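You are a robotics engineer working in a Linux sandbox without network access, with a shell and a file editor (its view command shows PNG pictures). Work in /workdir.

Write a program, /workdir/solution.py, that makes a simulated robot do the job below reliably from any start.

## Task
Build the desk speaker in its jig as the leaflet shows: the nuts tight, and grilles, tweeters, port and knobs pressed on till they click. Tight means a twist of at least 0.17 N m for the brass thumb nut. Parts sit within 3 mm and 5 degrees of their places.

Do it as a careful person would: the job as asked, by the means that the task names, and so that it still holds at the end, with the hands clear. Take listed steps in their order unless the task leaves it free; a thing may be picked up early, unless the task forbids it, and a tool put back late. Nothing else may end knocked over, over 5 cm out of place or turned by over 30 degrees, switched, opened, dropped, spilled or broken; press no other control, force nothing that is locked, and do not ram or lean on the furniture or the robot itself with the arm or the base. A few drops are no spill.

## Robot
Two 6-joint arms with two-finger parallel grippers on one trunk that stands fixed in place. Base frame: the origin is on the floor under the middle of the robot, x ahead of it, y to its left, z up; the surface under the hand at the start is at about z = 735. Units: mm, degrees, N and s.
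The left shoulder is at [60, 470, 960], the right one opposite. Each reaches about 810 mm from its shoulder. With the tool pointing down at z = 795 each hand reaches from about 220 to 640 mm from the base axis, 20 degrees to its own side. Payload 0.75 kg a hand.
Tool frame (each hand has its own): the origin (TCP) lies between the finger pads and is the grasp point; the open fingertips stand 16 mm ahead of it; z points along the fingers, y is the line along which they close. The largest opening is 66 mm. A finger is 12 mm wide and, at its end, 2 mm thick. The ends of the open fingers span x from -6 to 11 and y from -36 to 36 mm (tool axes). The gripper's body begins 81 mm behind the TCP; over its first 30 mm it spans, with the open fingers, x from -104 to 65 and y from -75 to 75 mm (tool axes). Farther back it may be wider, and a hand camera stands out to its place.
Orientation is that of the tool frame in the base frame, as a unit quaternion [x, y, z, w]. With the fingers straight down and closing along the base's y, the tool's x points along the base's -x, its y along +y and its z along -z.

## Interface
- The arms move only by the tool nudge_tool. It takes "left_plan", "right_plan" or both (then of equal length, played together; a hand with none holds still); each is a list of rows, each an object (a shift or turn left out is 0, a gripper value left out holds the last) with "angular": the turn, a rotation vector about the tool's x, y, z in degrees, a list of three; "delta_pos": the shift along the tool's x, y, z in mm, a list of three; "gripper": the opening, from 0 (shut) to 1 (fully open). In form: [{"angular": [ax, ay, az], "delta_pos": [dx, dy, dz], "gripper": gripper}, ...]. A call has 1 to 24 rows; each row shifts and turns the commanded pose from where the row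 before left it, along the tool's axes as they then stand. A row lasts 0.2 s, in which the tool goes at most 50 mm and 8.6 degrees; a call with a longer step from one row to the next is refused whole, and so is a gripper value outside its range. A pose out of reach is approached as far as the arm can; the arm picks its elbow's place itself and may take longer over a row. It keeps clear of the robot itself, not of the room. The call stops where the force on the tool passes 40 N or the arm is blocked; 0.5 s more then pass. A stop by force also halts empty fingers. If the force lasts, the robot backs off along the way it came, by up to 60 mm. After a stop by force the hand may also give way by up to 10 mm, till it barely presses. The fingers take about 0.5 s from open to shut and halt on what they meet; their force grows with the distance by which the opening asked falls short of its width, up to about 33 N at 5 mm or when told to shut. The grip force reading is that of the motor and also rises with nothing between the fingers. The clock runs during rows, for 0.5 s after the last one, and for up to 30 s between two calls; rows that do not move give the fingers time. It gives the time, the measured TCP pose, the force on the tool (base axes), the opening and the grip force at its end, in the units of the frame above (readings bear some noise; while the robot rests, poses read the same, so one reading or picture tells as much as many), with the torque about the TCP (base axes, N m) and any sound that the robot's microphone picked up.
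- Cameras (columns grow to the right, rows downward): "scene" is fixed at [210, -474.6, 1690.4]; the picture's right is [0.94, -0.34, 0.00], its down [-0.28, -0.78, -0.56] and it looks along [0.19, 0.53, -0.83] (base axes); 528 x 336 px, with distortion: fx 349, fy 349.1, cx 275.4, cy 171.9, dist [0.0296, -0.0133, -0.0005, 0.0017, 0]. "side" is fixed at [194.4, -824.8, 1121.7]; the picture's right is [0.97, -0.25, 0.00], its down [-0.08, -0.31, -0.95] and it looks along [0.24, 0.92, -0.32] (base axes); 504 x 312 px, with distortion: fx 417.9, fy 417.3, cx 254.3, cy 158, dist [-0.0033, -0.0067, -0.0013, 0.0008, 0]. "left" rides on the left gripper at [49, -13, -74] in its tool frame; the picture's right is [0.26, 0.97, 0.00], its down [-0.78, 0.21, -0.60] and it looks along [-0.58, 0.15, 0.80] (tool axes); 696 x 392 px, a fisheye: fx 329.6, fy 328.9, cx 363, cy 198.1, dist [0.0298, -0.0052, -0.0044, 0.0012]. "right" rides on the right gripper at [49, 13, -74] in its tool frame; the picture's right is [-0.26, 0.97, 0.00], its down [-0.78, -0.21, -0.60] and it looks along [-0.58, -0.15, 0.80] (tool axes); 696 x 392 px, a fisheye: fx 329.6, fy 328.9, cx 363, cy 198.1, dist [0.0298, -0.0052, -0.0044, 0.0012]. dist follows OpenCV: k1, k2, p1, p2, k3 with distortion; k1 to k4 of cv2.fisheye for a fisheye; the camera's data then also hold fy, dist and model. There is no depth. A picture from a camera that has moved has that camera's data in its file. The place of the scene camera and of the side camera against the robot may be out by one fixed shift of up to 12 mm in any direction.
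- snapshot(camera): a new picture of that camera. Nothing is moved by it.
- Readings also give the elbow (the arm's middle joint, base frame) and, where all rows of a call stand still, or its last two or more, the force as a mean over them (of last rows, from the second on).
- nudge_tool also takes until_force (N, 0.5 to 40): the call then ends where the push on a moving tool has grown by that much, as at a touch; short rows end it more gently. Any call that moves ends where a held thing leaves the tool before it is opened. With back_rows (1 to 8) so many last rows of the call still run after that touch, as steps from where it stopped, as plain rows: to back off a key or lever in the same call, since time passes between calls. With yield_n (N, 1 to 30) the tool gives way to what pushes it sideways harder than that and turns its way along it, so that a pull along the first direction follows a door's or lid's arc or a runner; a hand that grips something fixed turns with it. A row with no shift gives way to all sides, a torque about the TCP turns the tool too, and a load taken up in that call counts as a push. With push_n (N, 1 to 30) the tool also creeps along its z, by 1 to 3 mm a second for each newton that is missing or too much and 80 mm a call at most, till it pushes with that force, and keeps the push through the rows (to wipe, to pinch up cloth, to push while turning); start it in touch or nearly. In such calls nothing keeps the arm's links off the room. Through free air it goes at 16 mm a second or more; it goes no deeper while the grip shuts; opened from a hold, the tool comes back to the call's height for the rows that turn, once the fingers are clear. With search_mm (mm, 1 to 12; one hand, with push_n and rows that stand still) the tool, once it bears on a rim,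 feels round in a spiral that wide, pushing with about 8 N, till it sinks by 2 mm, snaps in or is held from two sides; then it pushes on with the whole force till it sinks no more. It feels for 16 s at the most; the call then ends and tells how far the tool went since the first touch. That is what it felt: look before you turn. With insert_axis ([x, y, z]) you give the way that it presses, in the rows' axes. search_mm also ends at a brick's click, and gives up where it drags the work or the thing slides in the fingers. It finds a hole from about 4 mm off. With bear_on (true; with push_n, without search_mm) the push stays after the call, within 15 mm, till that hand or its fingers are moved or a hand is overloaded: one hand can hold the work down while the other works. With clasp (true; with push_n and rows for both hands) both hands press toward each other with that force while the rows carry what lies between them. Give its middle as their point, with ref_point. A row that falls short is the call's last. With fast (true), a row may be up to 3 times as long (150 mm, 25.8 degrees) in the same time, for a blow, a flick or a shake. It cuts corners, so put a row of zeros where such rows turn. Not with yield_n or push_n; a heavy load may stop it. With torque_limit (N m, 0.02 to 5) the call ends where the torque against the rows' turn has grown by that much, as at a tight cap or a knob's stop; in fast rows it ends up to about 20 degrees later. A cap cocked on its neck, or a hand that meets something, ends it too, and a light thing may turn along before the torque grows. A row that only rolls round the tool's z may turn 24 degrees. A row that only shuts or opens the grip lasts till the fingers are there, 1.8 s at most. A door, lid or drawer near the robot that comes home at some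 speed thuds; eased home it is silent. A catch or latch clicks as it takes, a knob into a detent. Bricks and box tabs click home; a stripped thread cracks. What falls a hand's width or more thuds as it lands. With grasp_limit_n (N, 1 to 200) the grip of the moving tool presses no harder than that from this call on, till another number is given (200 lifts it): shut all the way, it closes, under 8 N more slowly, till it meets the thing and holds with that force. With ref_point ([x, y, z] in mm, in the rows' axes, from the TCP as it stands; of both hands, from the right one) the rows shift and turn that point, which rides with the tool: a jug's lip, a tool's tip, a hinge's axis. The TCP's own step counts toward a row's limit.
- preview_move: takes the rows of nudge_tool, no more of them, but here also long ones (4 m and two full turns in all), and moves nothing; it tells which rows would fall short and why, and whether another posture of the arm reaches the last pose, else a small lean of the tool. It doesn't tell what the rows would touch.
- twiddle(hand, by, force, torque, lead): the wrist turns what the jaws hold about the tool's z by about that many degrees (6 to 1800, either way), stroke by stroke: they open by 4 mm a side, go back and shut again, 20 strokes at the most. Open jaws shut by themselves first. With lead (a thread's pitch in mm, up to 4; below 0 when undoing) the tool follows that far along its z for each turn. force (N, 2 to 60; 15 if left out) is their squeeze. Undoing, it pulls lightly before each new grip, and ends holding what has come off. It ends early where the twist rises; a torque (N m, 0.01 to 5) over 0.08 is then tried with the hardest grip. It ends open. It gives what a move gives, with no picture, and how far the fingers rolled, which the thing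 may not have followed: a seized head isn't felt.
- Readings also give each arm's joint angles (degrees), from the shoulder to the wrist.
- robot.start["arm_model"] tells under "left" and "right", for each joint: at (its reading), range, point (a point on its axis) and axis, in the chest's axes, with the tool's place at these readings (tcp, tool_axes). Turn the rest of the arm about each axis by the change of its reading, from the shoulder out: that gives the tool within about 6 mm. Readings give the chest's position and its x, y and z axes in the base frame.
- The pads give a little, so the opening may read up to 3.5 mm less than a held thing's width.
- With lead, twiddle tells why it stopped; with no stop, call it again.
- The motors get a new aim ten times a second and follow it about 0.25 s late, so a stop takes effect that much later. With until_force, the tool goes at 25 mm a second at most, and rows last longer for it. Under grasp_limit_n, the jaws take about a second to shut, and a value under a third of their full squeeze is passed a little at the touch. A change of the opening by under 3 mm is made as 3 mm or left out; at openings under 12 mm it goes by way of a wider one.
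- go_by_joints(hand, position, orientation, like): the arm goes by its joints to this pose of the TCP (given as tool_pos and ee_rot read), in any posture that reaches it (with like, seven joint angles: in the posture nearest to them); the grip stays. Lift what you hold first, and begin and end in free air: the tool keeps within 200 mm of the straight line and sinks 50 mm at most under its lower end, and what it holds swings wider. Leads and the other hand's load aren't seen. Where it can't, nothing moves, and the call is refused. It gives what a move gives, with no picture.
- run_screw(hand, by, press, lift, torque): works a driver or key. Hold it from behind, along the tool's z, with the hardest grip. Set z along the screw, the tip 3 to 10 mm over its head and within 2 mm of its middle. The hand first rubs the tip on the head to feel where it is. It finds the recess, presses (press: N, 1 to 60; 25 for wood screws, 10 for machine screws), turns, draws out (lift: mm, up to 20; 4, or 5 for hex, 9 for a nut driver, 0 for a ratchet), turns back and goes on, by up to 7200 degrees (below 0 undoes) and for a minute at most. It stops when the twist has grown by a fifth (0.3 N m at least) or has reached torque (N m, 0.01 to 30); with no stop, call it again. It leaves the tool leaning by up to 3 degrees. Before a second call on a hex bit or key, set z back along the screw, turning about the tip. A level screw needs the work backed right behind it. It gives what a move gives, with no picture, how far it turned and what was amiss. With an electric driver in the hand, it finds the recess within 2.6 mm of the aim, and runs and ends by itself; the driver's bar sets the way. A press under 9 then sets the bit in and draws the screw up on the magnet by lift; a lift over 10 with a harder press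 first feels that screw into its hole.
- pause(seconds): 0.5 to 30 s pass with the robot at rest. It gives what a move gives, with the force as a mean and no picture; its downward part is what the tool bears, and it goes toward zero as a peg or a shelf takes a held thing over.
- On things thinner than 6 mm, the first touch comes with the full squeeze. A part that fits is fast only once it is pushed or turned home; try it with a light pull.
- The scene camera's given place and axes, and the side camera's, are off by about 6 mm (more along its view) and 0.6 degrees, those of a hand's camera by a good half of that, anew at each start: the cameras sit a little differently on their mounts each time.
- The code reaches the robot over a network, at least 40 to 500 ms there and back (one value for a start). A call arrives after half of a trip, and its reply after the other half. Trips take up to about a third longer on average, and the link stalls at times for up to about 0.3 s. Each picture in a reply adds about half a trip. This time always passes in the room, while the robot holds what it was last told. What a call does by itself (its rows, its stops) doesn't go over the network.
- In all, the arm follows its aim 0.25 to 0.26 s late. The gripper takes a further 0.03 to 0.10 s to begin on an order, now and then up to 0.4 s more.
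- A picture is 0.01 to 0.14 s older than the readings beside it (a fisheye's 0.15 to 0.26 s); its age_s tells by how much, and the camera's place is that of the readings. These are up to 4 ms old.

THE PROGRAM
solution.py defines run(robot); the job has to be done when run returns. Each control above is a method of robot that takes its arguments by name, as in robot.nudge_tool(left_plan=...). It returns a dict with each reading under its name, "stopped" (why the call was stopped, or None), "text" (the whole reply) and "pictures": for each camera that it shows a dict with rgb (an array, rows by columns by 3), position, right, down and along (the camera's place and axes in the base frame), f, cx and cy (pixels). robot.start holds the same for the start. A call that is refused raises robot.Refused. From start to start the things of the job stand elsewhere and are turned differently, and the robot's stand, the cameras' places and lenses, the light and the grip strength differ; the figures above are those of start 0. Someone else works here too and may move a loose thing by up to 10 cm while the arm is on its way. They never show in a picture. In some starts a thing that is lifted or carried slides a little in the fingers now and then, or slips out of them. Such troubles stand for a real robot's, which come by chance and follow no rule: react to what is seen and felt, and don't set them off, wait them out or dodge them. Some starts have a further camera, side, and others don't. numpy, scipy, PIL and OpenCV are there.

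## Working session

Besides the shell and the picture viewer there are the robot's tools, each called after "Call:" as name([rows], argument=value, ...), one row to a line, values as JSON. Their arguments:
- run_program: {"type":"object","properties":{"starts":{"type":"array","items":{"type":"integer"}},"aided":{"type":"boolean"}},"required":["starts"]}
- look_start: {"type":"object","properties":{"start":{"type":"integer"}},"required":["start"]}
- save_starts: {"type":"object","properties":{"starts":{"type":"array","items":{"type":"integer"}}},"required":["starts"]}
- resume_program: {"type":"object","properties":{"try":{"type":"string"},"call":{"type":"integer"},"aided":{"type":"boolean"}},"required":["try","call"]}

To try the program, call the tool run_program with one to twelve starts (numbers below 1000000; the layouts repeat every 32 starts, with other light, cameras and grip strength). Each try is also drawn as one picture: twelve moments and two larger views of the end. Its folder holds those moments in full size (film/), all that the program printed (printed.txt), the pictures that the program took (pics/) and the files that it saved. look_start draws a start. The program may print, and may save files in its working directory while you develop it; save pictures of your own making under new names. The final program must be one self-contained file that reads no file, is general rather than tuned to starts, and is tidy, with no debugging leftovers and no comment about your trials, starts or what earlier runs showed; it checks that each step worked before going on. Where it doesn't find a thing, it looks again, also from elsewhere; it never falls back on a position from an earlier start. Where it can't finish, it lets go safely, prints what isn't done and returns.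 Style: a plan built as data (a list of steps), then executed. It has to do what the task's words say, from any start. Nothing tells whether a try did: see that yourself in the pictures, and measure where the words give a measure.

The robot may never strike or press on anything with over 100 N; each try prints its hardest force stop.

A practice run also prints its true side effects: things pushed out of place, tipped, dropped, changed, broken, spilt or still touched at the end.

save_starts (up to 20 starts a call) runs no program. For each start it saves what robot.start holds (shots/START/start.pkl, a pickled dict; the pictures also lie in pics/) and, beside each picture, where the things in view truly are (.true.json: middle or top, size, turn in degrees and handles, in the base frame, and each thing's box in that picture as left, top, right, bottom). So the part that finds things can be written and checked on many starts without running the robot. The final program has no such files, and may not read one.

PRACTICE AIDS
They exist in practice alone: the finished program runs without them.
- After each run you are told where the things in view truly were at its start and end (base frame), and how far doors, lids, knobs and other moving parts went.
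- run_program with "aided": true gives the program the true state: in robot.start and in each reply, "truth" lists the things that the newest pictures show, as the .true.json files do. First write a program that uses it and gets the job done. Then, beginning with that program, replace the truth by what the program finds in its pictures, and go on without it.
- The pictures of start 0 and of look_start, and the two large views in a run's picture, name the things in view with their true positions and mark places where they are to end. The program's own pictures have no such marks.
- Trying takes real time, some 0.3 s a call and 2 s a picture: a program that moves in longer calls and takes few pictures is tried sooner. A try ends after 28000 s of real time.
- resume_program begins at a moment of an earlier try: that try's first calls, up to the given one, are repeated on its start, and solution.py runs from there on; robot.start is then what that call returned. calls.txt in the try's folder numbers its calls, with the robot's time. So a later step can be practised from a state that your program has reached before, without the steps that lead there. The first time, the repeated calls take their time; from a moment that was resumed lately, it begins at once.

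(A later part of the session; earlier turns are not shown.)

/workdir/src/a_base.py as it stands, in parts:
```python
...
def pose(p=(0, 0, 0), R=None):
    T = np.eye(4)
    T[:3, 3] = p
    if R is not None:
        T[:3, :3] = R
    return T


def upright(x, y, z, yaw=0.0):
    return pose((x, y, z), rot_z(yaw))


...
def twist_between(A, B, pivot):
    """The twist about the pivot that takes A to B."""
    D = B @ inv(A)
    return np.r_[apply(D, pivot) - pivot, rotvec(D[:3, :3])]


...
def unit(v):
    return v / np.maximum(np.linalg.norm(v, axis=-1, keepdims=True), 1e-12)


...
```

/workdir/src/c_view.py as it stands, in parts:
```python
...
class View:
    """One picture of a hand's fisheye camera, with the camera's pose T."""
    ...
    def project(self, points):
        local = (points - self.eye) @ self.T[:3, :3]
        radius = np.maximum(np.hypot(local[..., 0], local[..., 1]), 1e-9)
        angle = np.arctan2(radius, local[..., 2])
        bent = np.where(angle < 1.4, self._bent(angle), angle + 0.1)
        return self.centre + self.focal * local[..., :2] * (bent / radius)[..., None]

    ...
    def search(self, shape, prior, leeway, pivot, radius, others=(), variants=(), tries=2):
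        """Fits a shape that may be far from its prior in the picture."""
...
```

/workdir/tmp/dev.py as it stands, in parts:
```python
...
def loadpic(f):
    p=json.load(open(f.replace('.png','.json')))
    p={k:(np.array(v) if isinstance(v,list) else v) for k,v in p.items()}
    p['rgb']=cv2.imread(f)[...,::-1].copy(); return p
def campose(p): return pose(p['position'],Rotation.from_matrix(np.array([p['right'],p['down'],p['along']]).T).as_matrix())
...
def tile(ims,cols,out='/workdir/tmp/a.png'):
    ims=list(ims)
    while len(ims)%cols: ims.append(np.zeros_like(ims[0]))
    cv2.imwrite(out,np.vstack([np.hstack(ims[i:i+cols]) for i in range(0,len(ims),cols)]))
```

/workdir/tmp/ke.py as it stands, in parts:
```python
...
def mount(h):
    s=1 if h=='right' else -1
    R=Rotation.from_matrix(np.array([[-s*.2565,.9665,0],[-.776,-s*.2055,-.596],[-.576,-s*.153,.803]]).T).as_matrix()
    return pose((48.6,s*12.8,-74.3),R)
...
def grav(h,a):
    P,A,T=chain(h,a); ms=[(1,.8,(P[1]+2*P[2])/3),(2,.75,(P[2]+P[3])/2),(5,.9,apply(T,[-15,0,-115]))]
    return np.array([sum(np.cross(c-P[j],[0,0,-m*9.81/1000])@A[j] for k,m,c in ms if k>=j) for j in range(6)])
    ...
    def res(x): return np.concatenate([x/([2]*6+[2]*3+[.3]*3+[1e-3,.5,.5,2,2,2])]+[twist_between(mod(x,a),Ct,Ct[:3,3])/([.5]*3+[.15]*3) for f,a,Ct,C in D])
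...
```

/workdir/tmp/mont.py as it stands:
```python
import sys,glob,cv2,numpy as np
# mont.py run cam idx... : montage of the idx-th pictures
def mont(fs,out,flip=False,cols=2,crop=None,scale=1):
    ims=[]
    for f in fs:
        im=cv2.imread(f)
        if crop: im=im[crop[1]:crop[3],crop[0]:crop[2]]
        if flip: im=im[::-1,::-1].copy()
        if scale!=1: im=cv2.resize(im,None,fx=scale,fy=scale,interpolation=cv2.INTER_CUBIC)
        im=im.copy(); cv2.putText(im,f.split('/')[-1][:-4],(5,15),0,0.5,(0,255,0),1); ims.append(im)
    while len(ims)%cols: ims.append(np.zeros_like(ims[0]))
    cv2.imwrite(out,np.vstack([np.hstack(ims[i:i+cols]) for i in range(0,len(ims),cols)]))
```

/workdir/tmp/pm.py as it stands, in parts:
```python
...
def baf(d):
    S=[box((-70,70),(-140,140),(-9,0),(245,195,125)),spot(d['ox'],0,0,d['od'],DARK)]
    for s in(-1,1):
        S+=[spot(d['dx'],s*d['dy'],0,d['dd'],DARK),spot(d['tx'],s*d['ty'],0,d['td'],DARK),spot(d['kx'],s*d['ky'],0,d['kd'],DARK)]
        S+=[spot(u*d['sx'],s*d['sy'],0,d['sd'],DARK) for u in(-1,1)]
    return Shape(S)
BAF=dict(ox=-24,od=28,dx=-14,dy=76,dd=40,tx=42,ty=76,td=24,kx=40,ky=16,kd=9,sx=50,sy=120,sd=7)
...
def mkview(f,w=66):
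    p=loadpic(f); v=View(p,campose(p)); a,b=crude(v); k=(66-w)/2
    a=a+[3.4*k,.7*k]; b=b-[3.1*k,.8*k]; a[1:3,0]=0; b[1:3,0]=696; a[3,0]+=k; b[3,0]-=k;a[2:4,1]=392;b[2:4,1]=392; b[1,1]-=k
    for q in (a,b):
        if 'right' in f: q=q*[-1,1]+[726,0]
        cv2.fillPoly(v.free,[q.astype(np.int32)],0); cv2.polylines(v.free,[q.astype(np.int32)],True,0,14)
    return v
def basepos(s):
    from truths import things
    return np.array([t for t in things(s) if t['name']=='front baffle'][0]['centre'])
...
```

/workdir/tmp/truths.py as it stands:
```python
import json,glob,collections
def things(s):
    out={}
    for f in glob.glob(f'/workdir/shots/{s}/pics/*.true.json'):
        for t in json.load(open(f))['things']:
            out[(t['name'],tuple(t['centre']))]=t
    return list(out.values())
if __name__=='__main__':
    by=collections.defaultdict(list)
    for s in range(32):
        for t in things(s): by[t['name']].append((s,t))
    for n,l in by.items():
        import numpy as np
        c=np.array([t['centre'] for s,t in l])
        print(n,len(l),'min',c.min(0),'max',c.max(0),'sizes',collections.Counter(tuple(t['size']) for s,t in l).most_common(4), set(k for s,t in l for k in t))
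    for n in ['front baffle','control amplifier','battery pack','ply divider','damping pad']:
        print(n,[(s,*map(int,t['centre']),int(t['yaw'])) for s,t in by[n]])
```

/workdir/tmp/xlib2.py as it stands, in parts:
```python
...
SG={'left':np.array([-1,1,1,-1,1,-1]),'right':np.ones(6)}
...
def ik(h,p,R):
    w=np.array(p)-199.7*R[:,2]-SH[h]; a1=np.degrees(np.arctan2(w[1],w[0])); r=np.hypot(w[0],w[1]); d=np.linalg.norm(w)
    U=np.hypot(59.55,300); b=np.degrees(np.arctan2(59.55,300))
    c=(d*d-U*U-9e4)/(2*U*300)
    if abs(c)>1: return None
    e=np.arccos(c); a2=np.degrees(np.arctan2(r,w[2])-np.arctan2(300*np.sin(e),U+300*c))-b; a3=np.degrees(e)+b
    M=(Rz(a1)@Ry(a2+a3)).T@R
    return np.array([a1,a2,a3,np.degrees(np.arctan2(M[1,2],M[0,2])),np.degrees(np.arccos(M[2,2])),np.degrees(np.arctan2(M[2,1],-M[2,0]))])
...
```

Call:
run_program(starts=[0,5,16,2,9,23], aided=true)

```text
start 0: the program ran to its end; ended at 132 s after 109 calls; force stops 0; side effects: none; picture: runs/007_start0/film.png
truly, at the start (base frame, mm): battery pack middle [319.0, 266.0, 744.0], turned 20.0 degrees; control amplifier middle [321.0, 65.0, 775.0], turned -80.0 degrees; ply divider middle [548.0, 385.0, 770.0], turned -90.0 degrees; damping pad middle [545.0, 579.0, 749.0], turned 102.0 degrees; ply divider middle [592.0, 385.0, 770.0], turned -90.0 degrees; damping pad middle [541.0, 491.0, 749.0], turned -81.0 degrees; front baffle middle [410.0, 458.0, 759.0], turned -90.0 degrees; full range driver middle [528.0, -330.0, 751.0], turned -145.0 degrees; full range driver middle [341.0, -150.0, 751.0], turned -66.0 degrees; brass thumb nut middle [355.0, -9.0, 741.0], turned -10.0 degrees; brass thumb nut middle [402.0, -45.0, 741.0], turned -98.0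 degrees; brass thumb nut middle [403.0, -278.0, 741.0], turned 38.0 degrees; brass thumb nut middle [344.0, -84.0, 741.0], turned -163.0 degrees; driver grille middle [301.0, -252.0, 742.0], turned -19.0 degrees; driver grille middle [458.0, -125.0, 742.0], turned 176.0 degrees; small tweeter middle [500.0, -223.0, 747.0], turned -67.0 degrees
truly, at the end (base frame, mm): battery pack middle [319.0, 266.0, 744.0], turned 20.0 degrees; control amplifier middle [321.0, 65.0, 775.0], turned -80.0 degrees; ply divider middle [548.0, 385.0, 770.0], turned -90.0 degrees; damping pad middle [545.0, 579.0, 749.0], turned 102.0 degrees; ply divider middle [592.0, 385.0, 770.0], turned -90.0 degrees; damping pad middle [541.0, 491.0, 749.0], turned -81.0 degrees; front baffle middle [410.0, 458.0, 759.0], turned -90.0 degrees; full range driver middle [528.0, -330.0, 751.0], turned -145.0 degrees; full range driver middle [341.0, -150.0, 751.0], turned -66.0 degrees; brass thumb nut middle [355.0, -9.0, 741.0], turned -10.0 degrees; brass thumb nut middle [402.0, -45.0, 741.0], turned -98.0 degrees; brass thumb nut middle [403.0, -278.0, 741.0], turned 38.0 degrees; brass thumb nut middle [344.0, -84.0, 741.0], turned -163.0 degrees; driver grille middle [301.0, -252.0, 742.0], turned -19.0 degrees; driver grille middle [458.0, -125.0, 742.0], turned 176.0 degrees; small tweeter middle [500.0, -223.0, 747.0], turned -67.0 degrees
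reset t 3.6 None []
reset t 4.5 None []
skip right [ 692.34 -256.48  950.45] [ 19.99  34.81  81.4  -84.23   4.48  71.69]
skip right [ 692.34 -256.48  950.45] [ 19.99  34.81  81.4  -84.23   4.48  71.69]

start 5: the program ran to its end; ended at 126 s after 103 calls; force stops 0; side effects: none; picture: runs/007_start5/film.png
truly, at the start (base frame, mm): battery pack middle [395.0, 128.0, 744.0], turned 147.0 degrees; control amplifier middle [344.0, 0.0, 775.0], turned 95.0 degrees; ply divider middle [598.0, 285.0, 770.0], turned -90.0 degrees; damping pad middle [612.0, 474.0, 749.0], turned 99.0 degrees; ply divider middle [642.0, 285.0, 770.0], turned -90.0 degrees; damping pad middle [603.0, 395.0, 749.0], turned -79.0 degrees; front baffle middle [460.0, 358.0, 759.0], turned -90.0 degrees; full range driver middle [417.0, -80.0, 751.0], turned -93.0 degrees; full range driver middle [484.0, -206.0, 751.0], turned 82.0 degrees; brass thumb nut middle [429.0, 62.0, 741.0], turned -2.0 degrees; brass thumb nut middle [577.0, -216.0, 741.0], turned -62.0 degrees; brass thumb nut middle [422.0, 9.0, 741.0], turned 76.0 degrees; brass thumb nut middle [511.0, -270.0, 741.0], turned 51.0 degrees; driver grille middle [394.0, -161.0, 742.0], turned 25.0 degrees; driver grille middle [604.0, -392.0, 742.0], turned -176.0 degrees; small tweeter middle [454.0, -334.0, 747.0], turned 25.0 degrees
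truly, at the end (base frame, mm): battery pack middle [395.0, 128.0, 744.0], turned 147.0 degrees; control amplifier middle [344.0, 0.0, 775.0], turned 95.0 degrees; ply divider middle [598.0, 285.0, 770.0], turned -90.0 degrees; damping pad middle [612.0, 474.0, 749.0], turned 99.0 degrees; ply divider middle [642.0, 285.0, 770.0], turned -90.0 degrees; damping pad middle [603.0, 395.0, 749.0], turned -79.0 degrees; front baffle middle [462.0, 358.0, 759.0], turned -90.0 degrees; full range driver middle [417.0, -80.0, 751.0], turned -93.0 degrees; full range driver middle [484.0, -206.0, 751.0], turned 82.0 degrees; brass thumb nut middle [429.0, 62.0, 741.0], turned -2.0 degrees; brass thumb nut middle [577.0, -216.0, 741.0], turned -62.0 degrees; brass thumb nut middle [422.0, 9.0, 741.0], turned 76.0 degrees; brass thumb nut middle [511.0, -270.0, 741.0], turned 51.0 degrees; driver grille middle [394.0, -161.0, 742.0], turned 25.0 degrees; driver grille middle [604.0, -392.0, 742.0], turned -176.0 degrees; small tweeter middle [454.0, -334.0, 747.0], turned 25.0 degrees

start 16: the program ran to its end; ended at 135 s after 99 calls; force stops 0; side effects: none; picture: runs/007_start16/film.png
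truly, at the start (base frame, mm): battery pack middle [357.0, 44.0, 744.0], turned -6.0 degrees; control amplifier middle [336.0, -33.0, 775.0], turned 164.0 degrees; ply divider middle [548.0, 185.0, 770.0], turned -90.0 degrees; damping pad middle [544.0, 387.0, 749.0], turned -104.0 degrees; ply divider middle [592.0, 185.0, 770.0], turned -90.0 degrees; damping pad middle [545.0, 297.0, 749.0], turned -84.0 degrees; front baffle middle [410.0, 258.0, 759.0], turned -90.0 degrees; full range driver middle [586.0, -457.0, 751.0], turned -72.0 degrees; full range driver middle [374.0, -366.0, 751.0], turned 37.0 degrees; brass thumb nut middle [353.0, -125.0, 741.0], turned 148.0 degrees; brass thumb nut middle [495.0, -268.0, 741.0], turned -100.0 degrees; brass thumb nut middle [515.0, -418.0, 741.0], turned 60.0 degrees; brass thumb nut middle [451.0, -381.0, 741.0], turned 143.0 degrees; driver grille middle [328.0, -512.0, 742.0], turned 7.0 degrees; driver grille middle [583.0, -536.0, 742.0], turned 2.0 degrees; small tweeter middle [349.0, -263.0, 747.0], turned 156.0 degrees
truly, at the end (base frame, mm): battery pack middle [357.0, 44.0, 744.0], turned -6.0 degrees; control amplifier middle [336.0, -33.0, 775.0], turned 164.0 degrees; ply divider middle [548.0, 185.0, 770.0], turned -90.0 degrees; damping pad middle [544.0, 387.0, 749.0], turned -104.0 degrees; ply divider middle [592.0, 185.0, 770.0], turned -90.0 degrees; damping pad middle [545.0, 297.0, 749.0], turned -84.0 degrees; front baffle middle [413.0, 256.0, 759.0], turned -90.0 degrees; full range driver middle [586.0, -457.0, 751.0], turned -72.0 degrees; full range driver middle [374.0, -366.0, 751.0], turned 37.0 degrees; brass thumb nut middle [353.0, -125.0, 741.0], turned 148.0 degrees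; brass thumb nut middle [495.0, -268.0, 741.0], turned -100.0 degrees; brass thumb nut middle [515.0, -418.0, 741.0], turned 60.0 degrees; brass thumb nut middle [451.0, -381.0, 741.0], turned 143.0 degrees; driver grille middle [328.0, -512.0, 742.0], turned 7.0 degrees; driver grille middle [583.0, -536.0, 742.0], turned 2.0 degrees; small tweeter middle [349.0, -263.0, 747.0], turned 156.0 degrees

start 2: the program ran to its end; ended at 124 s after 96 calls; force stops 0; side effects: none; picture: runs/007_start2/film.png
truly, at the start (base frame, mm): battery pack middle [338.0, 158.0, 744.0], turned 105.0 degrees; control amplifier middle [370.0, 28.0, 775.0], turned -17.0 degrees; ply divider middle [598.0, 335.0, 770.0], turned -90.0 degrees; damping pad middle [621.0, 547.0, 749.0], turned -29.0 degrees; ply divider middle [642.0, 335.0, 770.0], turned -90.0 degrees; damping pad middle [615.0, 444.0, 749.0], turned -81.0 degrees; front baffle middle [460.0, 408.0, 759.0], turned -90.0 degrees; full range driver middle [334.0, -217.0, 751.0], turned 80.0 degrees; full range driver middle [584.0, -315.0, 751.0], turned 88.0 degrees; brass thumb nut middle [646.0, 79.0, 741.0], turned 171.0 degrees; brass thumb nut middle [418.0, 156.0, 741.0], turned 8.0 degrees; brass thumb nut middle [469.0, -174.0, 741.0], turned 83.0 degrees; brass thumb nut middle [396.0, -267.0, 741.0], turned 4.0 degrees; driver grille middle [609.0, -122.0, 742.0], turned 170.0 degrees; driver grille middle [366.0, -338.0, 742.0], turned -122.0 degrees; small tweeter middle [470.0, -102.0, 747.0], turned -143.0 degrees
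truly, at the end (base frame, mm): battery pack middle [338.0, 158.0, 744.0], turned 105.0 degrees; control amplifier middle [370.0, 28.0, 775.0], turned -17.0 degrees; ply divider middle [598.0, 335.0, 770.0], turned -90.0 degrees; damping pad middle [621.0, 547.0, 749.0], turned -29.0 degrees; ply divider middle [642.0, 335.0, 770.0], turned -90.0 degrees; damping pad middle [615.0, 444.0, 749.0], turned -81.0 degrees; front baffle middle [460.0, 408.0, 759.0], turned -91.0 degrees; full range driver middle [334.0, -217.0, 751.0], turned 80.0 degrees; full range driver middle [584.0, -315.0, 751.0], turned 88.0 degrees; brass thumb nut middle [418.0, 156.0, 741.0], turned 8.0 degrees; brass thumb nut middle [469.0, -174.0, 741.0], turned 83.0 degrees; brass thumb nut middle [396.0, -267.0, 741.0], turned 4.0 degrees; driver grille middle [609.0, -122.0, 742.0], turned 170.0 degrees; driver grille middle [366.0, -338.0, 742.0], turned -122.0 degrees; small tweeter middle [470.0, -102.0, 747.0], turned -143.0 degrees; small tweeter middle [385.0, -106.0, 747.0], turned -134.0 degrees

start 9: the program ran to its end; ended at 148 s after 96 calls; force stops 0; side effects: none; picture: runs/007_start9/film.png
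truly, at the start (base frame, mm): battery pack middle [320.0, 463.0, 744.0], turned -139.0 degrees; control amplifier middle [593.0, 73.0, 775.0], turned -102.0 degrees; ply divider middle [548.0, 335.0, 770.0], turned -90.0 degrees; damping pad middle [541.0, 523.0, 749.0], turned -90.0 degrees; ply divider middle [592.0, 335.0, 770.0], turned -90.0 degrees; damping pad middle [577.0, 447.0, 749.0], turned -83.0 degrees; front baffle middle [410.0, 408.0, 759.0], turned -90.0 degrees; full range driver middle [544.0, -336.0, 751.0], turned -102.0 degrees; full range driver middle [471.0, -227.0, 751.0], turned 106.0 degrees; brass thumb nut middle [353.0, 60.0, 741.0], turned -54.0 degrees; brass thumb nut middle [320.0, 166.0, 741.0], turned 4.0 degrees; brass thumb nut middle [355.0, -147.0, 741.0], turned 131.0 degrees; brass thumb nut middle [294.0, -174.0, 741.0], turned -108.0 degrees; driver grille middle [441.0, -112.0, 742.0], turned 103.0 degrees; driver grille middle [384.0, -391.0, 742.0], turned -66.0 degrees; small tweeter middle [369.0, -87.0, 747.0], turned -83.0 degrees
truly, at the end (base frame, mm): battery pack middle [320.0, 463.0, 744.0], turned -139.0 degrees; control amplifier middle [593.0, 73.0, 775.0], turned -102.0 degrees; ply divider middle [548.0, 335.0, 770.0], turned -90.0 degrees; damping pad middle [541.0, 523.0, 749.0], turned -90.0 degrees; ply divider middle [592.0, 335.0, 770.0], turned -90.0 degrees; damping pad middle [577.0, 447.0, 749.0], turned -83.0 degrees; front baffle middle [412.0, 407.0, 759.0], turned -90.0 degrees; full range driver middle [544.0, -336.0, 751.0], turned -102.0 degrees; full range driver middle [471.0, -227.0, 751.0], turned 106.0 degrees; brass thumb nut middle [353.0, 60.0, 741.0], turned -54.0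 degrees; brass thumb nut middle [320.0, 166.0, 741.0], turned 4.0 degrees; brass thumb nut middle [355.0, -147.0, 741.0], turned 131.0 degrees; brass thumb nut middle [294.0, -174.0, 741.0], turned -108.0 degrees; driver grille middle [441.0, -112.0, 742.0], turned 103.0 degrees; driver grille middle [384.0, -391.0, 742.0], turned -66.0 degrees; small tweeter middle [369.0, -87.0, 747.0], turned -83.0 degrees

start 23: the program ran to its end; ended at 114 s after 90 calls; force stops 0; side effects: none; picture: runs/007_start23/film.png
truly, at the start (base frame, mm): battery pack middle [250.0, 385.0, 744.0], turned -81.0 degrees; control amplifier middle [308.0, 62.0, 775.0], turned 124.0 degrees; ply divider middle [498.0, 335.0, 770.0], turned -90.0 degrees; damping pad middle [518.0, 540.0, 749.0], turned -86.0 degrees; ply divider middle [542.0, 335.0, 770.0], turned -90.0 degrees; damping pad middle [510.0, 454.0, 749.0], turned -105.0 degrees; front baffle middle [360.0, 408.0, 759.0], turned -90.0 degrees; full range driver middle [424.0, -163.0, 751.0], turned 40.0 degrees; full range driver middle [541.0, -375.0, 751.0], turned 151.0 degrees; brass thumb nut middle [288.0, 178.0, 741.0], turned 4.0 degrees; brass thumb nut middle [532.0, 152.0, 741.0], turned -160.0 degrees; brass thumb nut middle [301.0, -278.0, 741.0], turned -32.0 degrees; brass thumb nut middle [276.0, -121.0, 741.0], turned -69.0 degrees; driver grille middle [522.0, -172.0, 742.0], turned -120.0 degrees; driver grille middle [417.0, -379.0, 742.0], turned -135.0 degrees; small tweeter middle [348.0, -146.0, 747.0], turned -40.0 degrees
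truly, at the end (base frame, mm): battery pack middle [250.0, 385.0, 744.0], turned -81.0 degrees; control amplifier middle [308.0, 62.0, 775.0], turned 124.0 degrees; ply divider middle [498.0, 335.0, 770.0], turned -90.0 degrees; damping pad middle [518.0, 540.0, 749.0], turned -86.0 degrees; ply divider middle [542.0, 335.0, 770.0], turned -90.0 degrees; damping pad middle [510.0, 454.0, 749.0], turned -105.0 degrees; front baffle middle [364.0, 407.0, 759.0], turned -90.0 degrees; full range driver middle [424.0, -163.0, 751.0], turned 40.0 degrees; full range driver middle [541.0, -375.0, 751.0], turned 151.0 degrees; brass thumb nut middle [288.0, 178.0, 741.0], turned 4.0 degrees; brass thumb nut middle [532.0, 152.0, 741.0], turned -160.0 degrees; brass thumb nut middle [301.0, -278.0, 741.0], turned -32.0 degrees; brass thumb nut middle [276.0, -121.0, 741.0], turned -69.0 degrees; driver grille middle [522.0, -172.0, 742.0], turned -120.0 degrees; driver grille middle [417.0, -379.0, 742.0], turned -135.0 degrees; small tweeter middle [348.0, -146.0, 747.0], turned -40.0 degrees
```

```bash
cd /workdir/tmp; cat > j4.py <<'E'
from dev import *
import xlib2 as x
from ke import chain,grav
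def rd(r,h): return x.ik(h,np.array(r[h+'_tool_pos']),Rotation.from_quat(r[h+'_ee_rot']).as_matrix())
def jt(r,h): return np.array(r[h+'_joint angles'])[[0,1,3,4,5,6]]*x.SG[h]
D={}
for run in sorted(glob.glob('../runs/007_start*')):
    L=[e for e in pickle.load(open(run+'/log.pkl','rb')) if 'snap' not in e]
    for p,e in zip(L,L[1:]):
        if e['tag']!='edge': continue
        for h in ('left','right'):
            qc=x.ik(h,*e['cmd'][h]); q=jt(e['r'],h); dq=q-jt(p['r'],h)
            D.setdefault((run[8:],h),[]).append(np.r_[qc-q,dq,grav(h,q),q])
A=np.vstack(list(D.values())); grp=np.concatenate([[i]*len(v) for i,v in enumerate(D.values())])
for j in range(6):
    m=np.abs(A[:,6+j])>.5; s=np.sign(A[:,6+j]); g=A[:,12+j]
    X=np.c_[np.ones(len(A)),g,s,s*np.abs(g)]
    c=np.linalg.lstsq(X[m],A[m,j],rcond=None)[0]; res=A[:,j]-X@c
    print(j,m.sum(),'e=%.2f+%.3f g + s(%.2f+%.3f|g|)'%tuple(c),'res %.2f'%res[m].std(),'g',np.percentile(g,[0,50,100]))
    print('    bias',np.array([res[m&(grp==i)].mean() for i in range(len(D))]),'\n    band',np.array([(res*s)[m&(grp==i)].mean() for i in range(len(D))]))
    if j in(1,2):
      for lo,hi in zip(*(lambda e:(e[:-1],e[1:]))(np.linspace(g.min(),g.max()+1e-6,7))):
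        k=m&(g>=lo)&(g<hi); print('      g %.1f'%g[k].mean(),[ '%.2f±%.2f'%(A[k&(s==u),j].mean(),A[k&(s==u),j].std()) for u in(1,-1)])
E
python j4.py 2>/dev/null; ls ../runs/007_start0/pics | grep png | tr '\n' ' '
```

```text
0 240 e=-0.02+0.000 g + s(0.15+0.000|g|) res 0.15 g [0. 0. 0.]
    bias [ 0.03  0.02  0.08 -0.07 -0.01  0.05 -0.07 -0.05  0.08 -0.05  0.02 -0.04] 
    band [-0.03  0.03  0.02 -0.04 -0.03 -0.    0.1   0.    0.02 -0.04 -0.01  0.  ]
1 260 e=-0.14+-0.126 g + s(0.18+0.083|g|) res 0.17 g [3.58 7.1  9.22]
    bias [-0.03 -0.05  0.05 -0.06  0.   -0.07  0.1  -0.    0.07  0.03  0.02 -0.08] 
    band [ 0.02 -0.02 -0.06  0.01  0.03 -0.03  0.13 -0.04  0.03 -0.02 -0.03 -0.03]
      g 3.8 ['-0.11±0.16', '-1.09±0.18']
      g 5.4 ['nan±nan', '-1.48±0.11']
      g 5.6 ['-0.21±0.13', '-1.47±0.18']
      g 7.1 ['-0.36±0.12', '-1.83±0.16']
      g 7.7 ['-0.30±0.14', '-1.92±0.10']
      g 8.8 ['-0.30±0.28', '-2.20±0.16']
2 200 e=-0.04+-0.120 g + s(0.75+-0.123|g|) res 0.24 g [2.94 3.45 3.91]
    bias [-0.    0.03 -0.12  0.   -0.03  0.08  0.11  0.02 -0.05  0.02 -0.07  0.05] 
    band [ 0.05  0.01  0.02 -0.1  -0.02 -0.04  0.1   0.04 -0.02  0.03  0.02 -0.05]
      g 3.0 ['-0.02±0.13', '-0.82±0.07']
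      g 3.2 ['-0.03±0.17', '-0.74±0.12']
      g 3.3 ['-0.13±0.23', '-0.78±0.23']
      g 3.5 ['-0.15±0.23', '-0.83±0.07']
      g 3.7 ['-0.32±0.32', '-0.86±0.21']
      g 3.8 ['-0.03±0.61', '-0.73±0.24']
3 226 e=0.00+-0.525 g + s(0.16+-0.181|g|) res 0.17 g [-0.3  -0.01  0.31]
    bias [-0.06  0.06 -0.08  0.04  0.03  0.05 -0.05  0.01 -0.09  0.07 -0.    0.03] 
    band [-0.03 -0.   -0.02 -0.02  0.    0.04 -0.07  0.01  0.01  0.01 -0.03  0.09]
4 240 e=0.01+-0.217 g + s(0.20+-0.147|g|) res 0.18 g [0.03 0.12 0.48]
    bias [-0.    0.01 -0.02  0.03 -0.   -0.04  0.06 -0.02  0.    0.01 -0.03  0.  ] 
    band [-0.01  0.02  0.02  0.02 -0.04  0.03 -0.02  0.01 -0.05 -0.04  0.06 -0.  ]
5 228 e=0.00+-2.007 g + s(0.13+0.233|g|) res 0.19 g [-0.01  0.    0.01]
    bias [ 0.01  0.06  0.05 -0.02 -0.12  0.03 -0.05 -0.02  0.07 -0.05  0.05 -0.02] 
    band [-0.04  0.05 -0.    0.05 -0.05 -0.07 -0.03  0.01  0.01  0.08 -0.03 -0.03]
000_left.png 000_right.png 000_scene.png 000_side.png 006_left.png 007_right.png 009_left.png 010_right.png 014_left.png 017_left.png 021_left.png 026_right.png 029_right.png 033_right.png 039_right.png 044_right.png 050_right.png 090_left.png 095_left.png 099_left.png 104_left.png 111_left.png 116_left.png 120_left.png 125_left.png 129_left.png 
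```

```bash
cd /workdir/tmp; python -c "
from mont import mont
import glob
fs=sorted(glob.glob('../runs/007_start0/pics/0*_right.png'))[1:]
mont(fs,'a.png',flip=True,cols=2)
"
```

```text
(no output)
```

View /workdir/tmp/a.png

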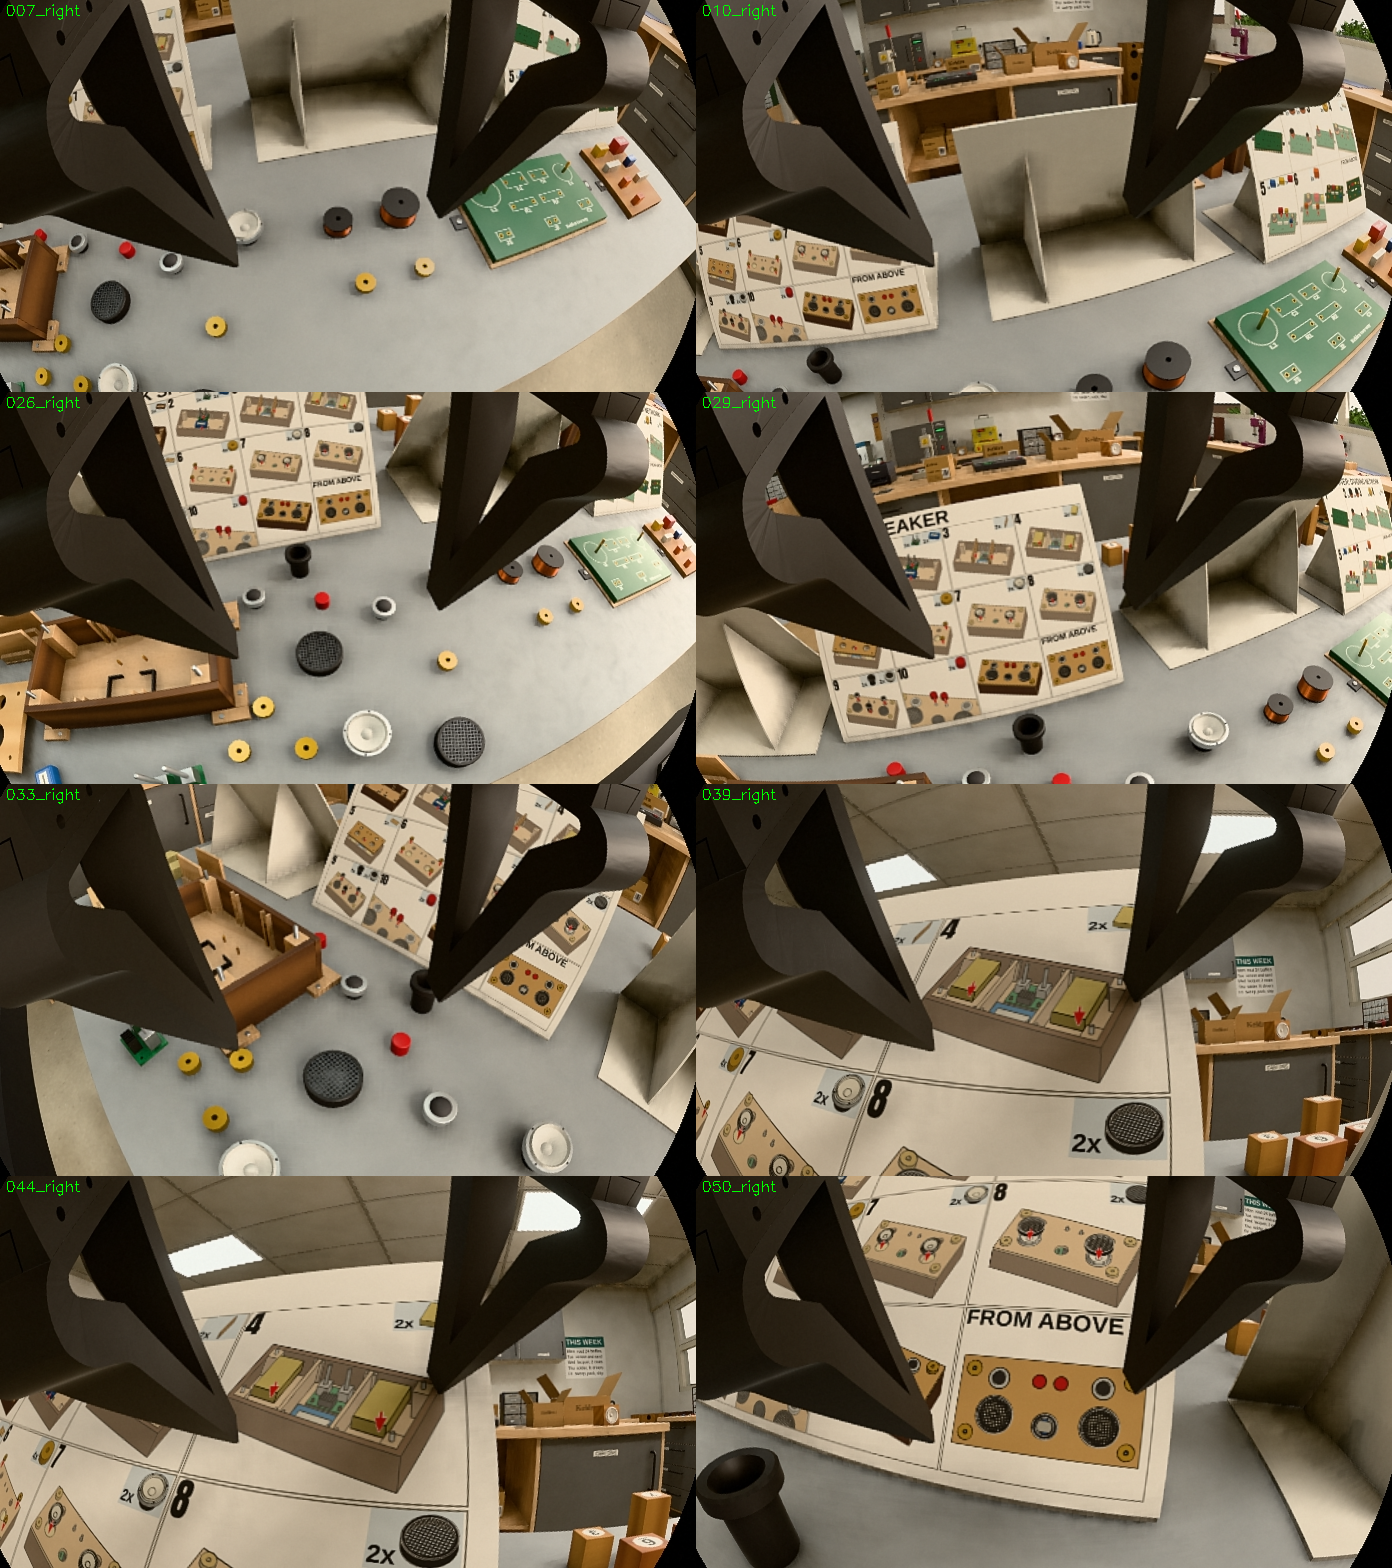

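```bash
cd /workdir/tmp; cat > t2.py <<'E'
from dev import *
out=[]
for f in ('039','044'):
    p=loadpic(f'../runs/007_start0/pics/{f}_right.png'); v=View(p,campose(p))
    up=unit(np.array([112,0,140.])); rt=np.array([0,-1.,0]); c=np.array([794,-228,921.])
    u,w=np.meshgrid(np.arange(-65,65,.1),np.arange(35,-45,-.1))
    px=v.project(c+u[...,None]*rt+w[...,None]*up).astype(np.float32)
    im=cv2.remap(p['rgb'][...,::-1].copy(),px,None,cv2.INTER_LANCZOS4); im=np.clip(im*1.35,0,255).astype(np.uint8)
    cv2.imwrite(f'rect{f}.png',im)
    for x in range(0,1300,100):
        cv2.putText(im,str(x),(x+2,12),0,.4,(0,128,0),1)
        for y in range(0,800,100): cv2.drawMarker(im,(x,y),(0,200,0),cv2.MARKER_CROSS,5,1)
    out.append(im)
tile(out[1:],1)
E
python t2.py
```

```text
(no output)
```

View /workdir/tmp/a.png

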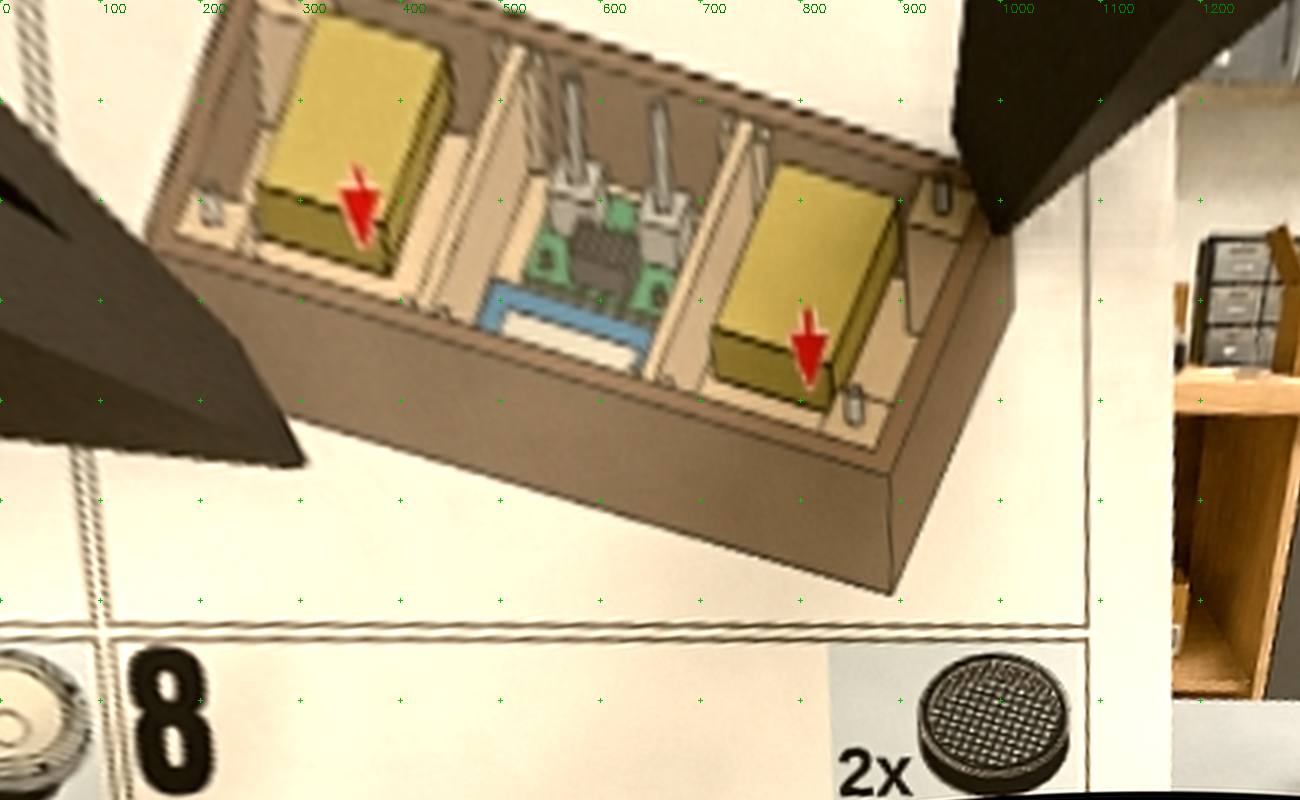

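```bash
cd /workdir/tmp; cat > t3.py <<'E'
import numpy as np
from scipy.optimize import least_squares
np.set_printoptions(suppress=True,precision=2)
K=[((-70,140,69.7),(148,238)),((-70,-140,69.7),(888,474)),((-70,-140,0),(892,595)),((-61,-131,69.7),(875,447)),((-61,131,69.7),(176,232)),((70,-140,0),(1014,310)),
((-50,120,69.7),(212,222)),((-50,-120,69.7),(853,423)),((50,-120,69.7),(943,212)),((60.5,42,68.8),(520,46)),((-60.5,42,68.8),(421,306)),((60.5,-42,68.8),(747,122)),((-60.5,-42,68.8),(649,378)),((39.3,-109.3,69.7),(908,224)),((39.3,-109.3,8.8),(911,331))]
L=[(325,15),(445,52),(381,217),(260,180)];R=[(780,163),(900,200),(831,366),(714,328)]
def pr(x,P):
    P=np.array(P,float); u=np.c_[P,np.ones(len(P))]@x[:8].reshape(2,4).T
    return u/(1+u@x[8:10]*1e-5)[:,None]
def res(x):
    r=[(pr(x,[k[0] for k in K])-[k[1] for k in K]).ravel()]
    for s,C in((1,L),(-1,R)):
        r.append((pr(x,[(x[10]+a*x[13]/2,s*x[11]+b*x[14]/2,x[12]) for a,b in((1,1),(1,-1),(-1,-1),(-1,1))])-C).ravel())
    return np.concatenate(r)
r=least_squares(res,[.8,-2.6,0,580,-2.1,-.8,-1.7,330,0,0,0,83,70,78,46]); print(r.x,r.fun.std(),np.sqrt(np.diag(np.linalg.inv(r.jac.T@r.jac)))[10:]*r.fun.std())
print(pr(r.x,[(39,16,90),(39,-16,90),(-50,-120,87),(-7.5,33,28),(-7.5,-33,28)]))
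E
python t3.py
cat > j5.py <<'E'
from pm import *
import xlib2 as x
from ke import chain,grav,mount
BAF.update(ox=-26,dx=-18,dy=78,dd=42,tx=38,ty=78,kx=39,sd=6.3); sh=baf(BAF)
def rd(r,h): return pose(r[h+'_tool_pos'],Rotation.from_quat(r[h+'_ee_rot']).as_matrix())
h='left'
for s in (0,23):
    L=pickle.load(open(f'../runs/007_start{s}/log.pkl','rb')); fs=sorted(glob.glob(f'../runs/007_start{s}/pics/*_left.png'))[1:]; k=-1; B=basepos(s); T=None;on=False
    for i,e in enumerate(L):
        if e.get('snap')==h:
            k+=1
            if k<5: continue
            v=mkview(fs[k],0); W=upright(B[0],B[1],764)
            new=L[i-1]['tag']=='pause'
            f=v.search(sh,W if new else T,[15,15,15,5,5,5],v.eye,50); T=f.T
            tcp=(v.T@inv(mount(h)))[:3,3]
            if new: T0=T
            print('      pic share %.2f'%f.share,'apparent baffle shift at tcp',twist_between(T0,T,tcp).round(1))
        if e.get('tag') in('press','hold'):
            r=e['r']; Tr=rd(r,h); q=x.ik(h,Tr[:3,3],Tr[:3,:3]); qc=x.ik(h,*e['cmd'][h])
            if e['tag']=='hold' : print('cz %.0f'%e['cmd'][h][0][2],'read',(Tr[:3,3]-B).round(1),'e',(qc-q).round(2),'F',r.get('left_mean force'),r['left_torque'])
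E
python j5.py
```

```text
[  0.77  -2.86  -0.19 616.49  -2.24  -0.93  -1.91 353.77   2.52   8.43
   0.2   84.49  81.59  77.27  44.3 ] 2.1214066942863377 [1.21 0.36 1.53 0.76 0.55]
[[571.22  78.21]
 [657.66 106.74]
 [854.74 388.8 ]
 [492.7  276.36]
 [668.19 332.17]]
      pic share 0.99 apparent baffle shift at tcp [0. 0. 0. 0. 0. 0.]
cz 794 read [ 24.4 -39.1  33.8] e [-0.09 -0.24  0.1  -0.1  -0.22 -0.02] F [1.39, -0.39, 3.1] [0.04, 0.18, 0.03]
      pic share 0.94 apparent baffle shift at tcp [ 0.3  0.7  0.3  0.  -0.2  0.1]
cz 786 read [ 24.4 -39.1  25.9] e [-0.09 -0.22  0.11 -0.1  -0.24 -0.01] F [1.41, -0.53, 2.81] [-0.02, 0.19, -0.01]
      pic share 0.93 apparent baffle shift at tcp [ 0.5  0.6  0.   0.  -0.2  0.1]
cz 778 read [ 24.8 -39.1  20.8] e [-0.09  0.19  0.15 -0.12 -0.59  0.01] F [-2.11, 0.5, 14.42] [0.01, 0.34, 0.01]
      pic share 0.94 apparent baffle shift at tcp [ 0.9  0.9  0.   0.  -0.1  0.1]
      pic share 0.92 apparent baffle shift at tcp [ 0.  0. -0.  0.  0.  0.]
cz 794 read [ 24.6 -39.5  33.3] e [-0.05 -0.29  0.13  1.85 -0.09 -1.89] F [-0.69, -0.34, 1.28] [0.1, 0.03, 0.12]
      pic share 0.93 apparent baffle shift at tcp [ 1.3 -0.1  0.4  0.3 -0.4  0.2]
cz 786 read [ 24.8 -39.5  26. ] e [-0.05 -0.17  0.18  4.15 -0.04 -4.21] F [-0.87, -0.14, 1.19] [0.09, 0.0, 0.07]
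      pic share 0.91 apparent baffle shift at tcp [ 2.6 -0.4  1.1  0.3 -0.8  0.3]
cz 778 read [ 27.7 -40.4  23.8] e [-0.09  0.69  0.08 -0.29  0.15  0.2 ] F [-9.54, 2.0, 17.03] [-0.12, 0.16, -0.02]
      pic share 0.89 apparent baffle shift at tcp [ 4.1 -0.6  1.6  0.4 -1.1  0.2]
cz 770 read [ 31.9 -41.1  24.2] e [-0.06  1.92  0.09 -0.8   0.02  0.55] F [-16.77, 3.84, 29.1] [-0.19, 0.29, -0.04]
      pic share 0.88 apparent baffle shift at tcp [ 6.1 -1.3  1.7  0.7 -1.3  0.2]
      pic share 0.93 apparent baffle shift at tcp [0. 0. 0. 0. 0. 0.]
cz 794 read [ 23.2 -39.4  33.2] e [ 0.08 -0.17 -0.24 -0.24  0.12  0.04] F [0.12, 0.15, 2.96] [0.1, 0.15, -0.05]
      pic share 0.98 apparent baffle shift at tcp [-0.4 -0.4  0.1 -0.   0.  -0.1]
cz 786 read [ 23.8 -39.2  25.6] e [ 0.04 -0.13 -0.2  -0.3   0.15  0.05] F [0.57, -0.48, 2.86] [0.09, 0.18, -0.03]
      pic share 0.98 apparent baffle shift at tcp [-1.  -0.5  0.  -0.1  0.1 -0.1]
cz 778 read [ 24.  -39.3  20.2] e [ 0.05  0.26 -0.11 -0.31 -0.33  0.18] F [-3.23, 1.35, 13.8] [0.15, 0.3, -0.02]
      pic share 0.99 apparent baffle shift at tcp [-1.  -1.1 -0.1 -0.2  0.2 -0.1]
      pic share 0.99 apparent baffle shift at tcp [-0. -0.  0.  0.  0.  0.]
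cz 794 read [ 24.4 -39.8  33.8] e [ 0.12 -0.22 -0.01 -0.11 -0.19  0.09] F [-0.22, -0.31, 1.74] [0.16, -0.07, 0.16]
      pic share 0.95 apparent baffle shift at tcp [-1.7  0.3 -0.7 -0.1  0.6 -0.1]
cz 786 read [ 23.3 -39.9  24.6] e [ 0.15 -0.37 -0.01  0.82 -0.05 -0.77] F [-1.51, 0.48, 2.53] [0.03, 0.0, 0.08]
      pic share 0.96 apparent baffle shift at tcp [-3.1  1.1 -1.7 -0.1  1.  -0.1]
cz 778 read [ 26.  -41.   20.7] e [ 0.17  0.22 -0.05 -1.12 -0.24  1.24] F [-6.83, 2.73, 15.98] [-0.08, 0.2, 0.02]
      pic share 0.95 apparent baffle shift at tcp [-1.7  0.8 -3.   0.1  1.5  0.2]
```

```bash
cd /workdir/tmp; python -c "
from mont import mont
import glob
fs=[]
for s in (5,16,23):
    L=sorted(glob.glob(f'../runs/007_start{s}/pics/*_left.png'));R=sorted(glob.glob(f'../runs/007_start{s}/pics/*_right.png'))
    fs+=[L[1],L[3],R[3]]
mont(fs,'a.png',flip=True,cols=3,scale=.8)
"; cat > t4.py <<'E'
from dev import *
from truths import things
ims=[]
for s in (0,5,16,23):
    p=loadpic(f'../shots/{s}/pics/000_scene.png'); R=np.array([p['right'],p['down'],p['along']])
    y,x=np.meshgrid(np.arange(750,-900,-2.),np.arange(900,200,-2.)); P=np.stack([x,y,0*x+735],-1).reshape(-1,3)
    L=(P-p['position'])@R.T; px=cv2.projectPoints(L,np.zeros(3),np.zeros(3),np.array([[p['f'],0,p['cx']],[0,p.get('fy',p['f']),p['cy']],[0,0,1]]),np.array(p.get('dist',[0,0,0,0,0.]),float))[0].reshape(*x.shape,2).astype(np.float32)
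    im=cv2.remap(p['rgb'][...,::-1].copy(),px,None,cv2.INTER_CUBIC)
    for X in (600,700): cv2.line(im,(0,(900-X)//2),(825,(900-X)//2),(0,255,0),1)
    ims.append(im)
tile(ims,2,'b.png')
E
python t4.py
```

```text
(no output)
```

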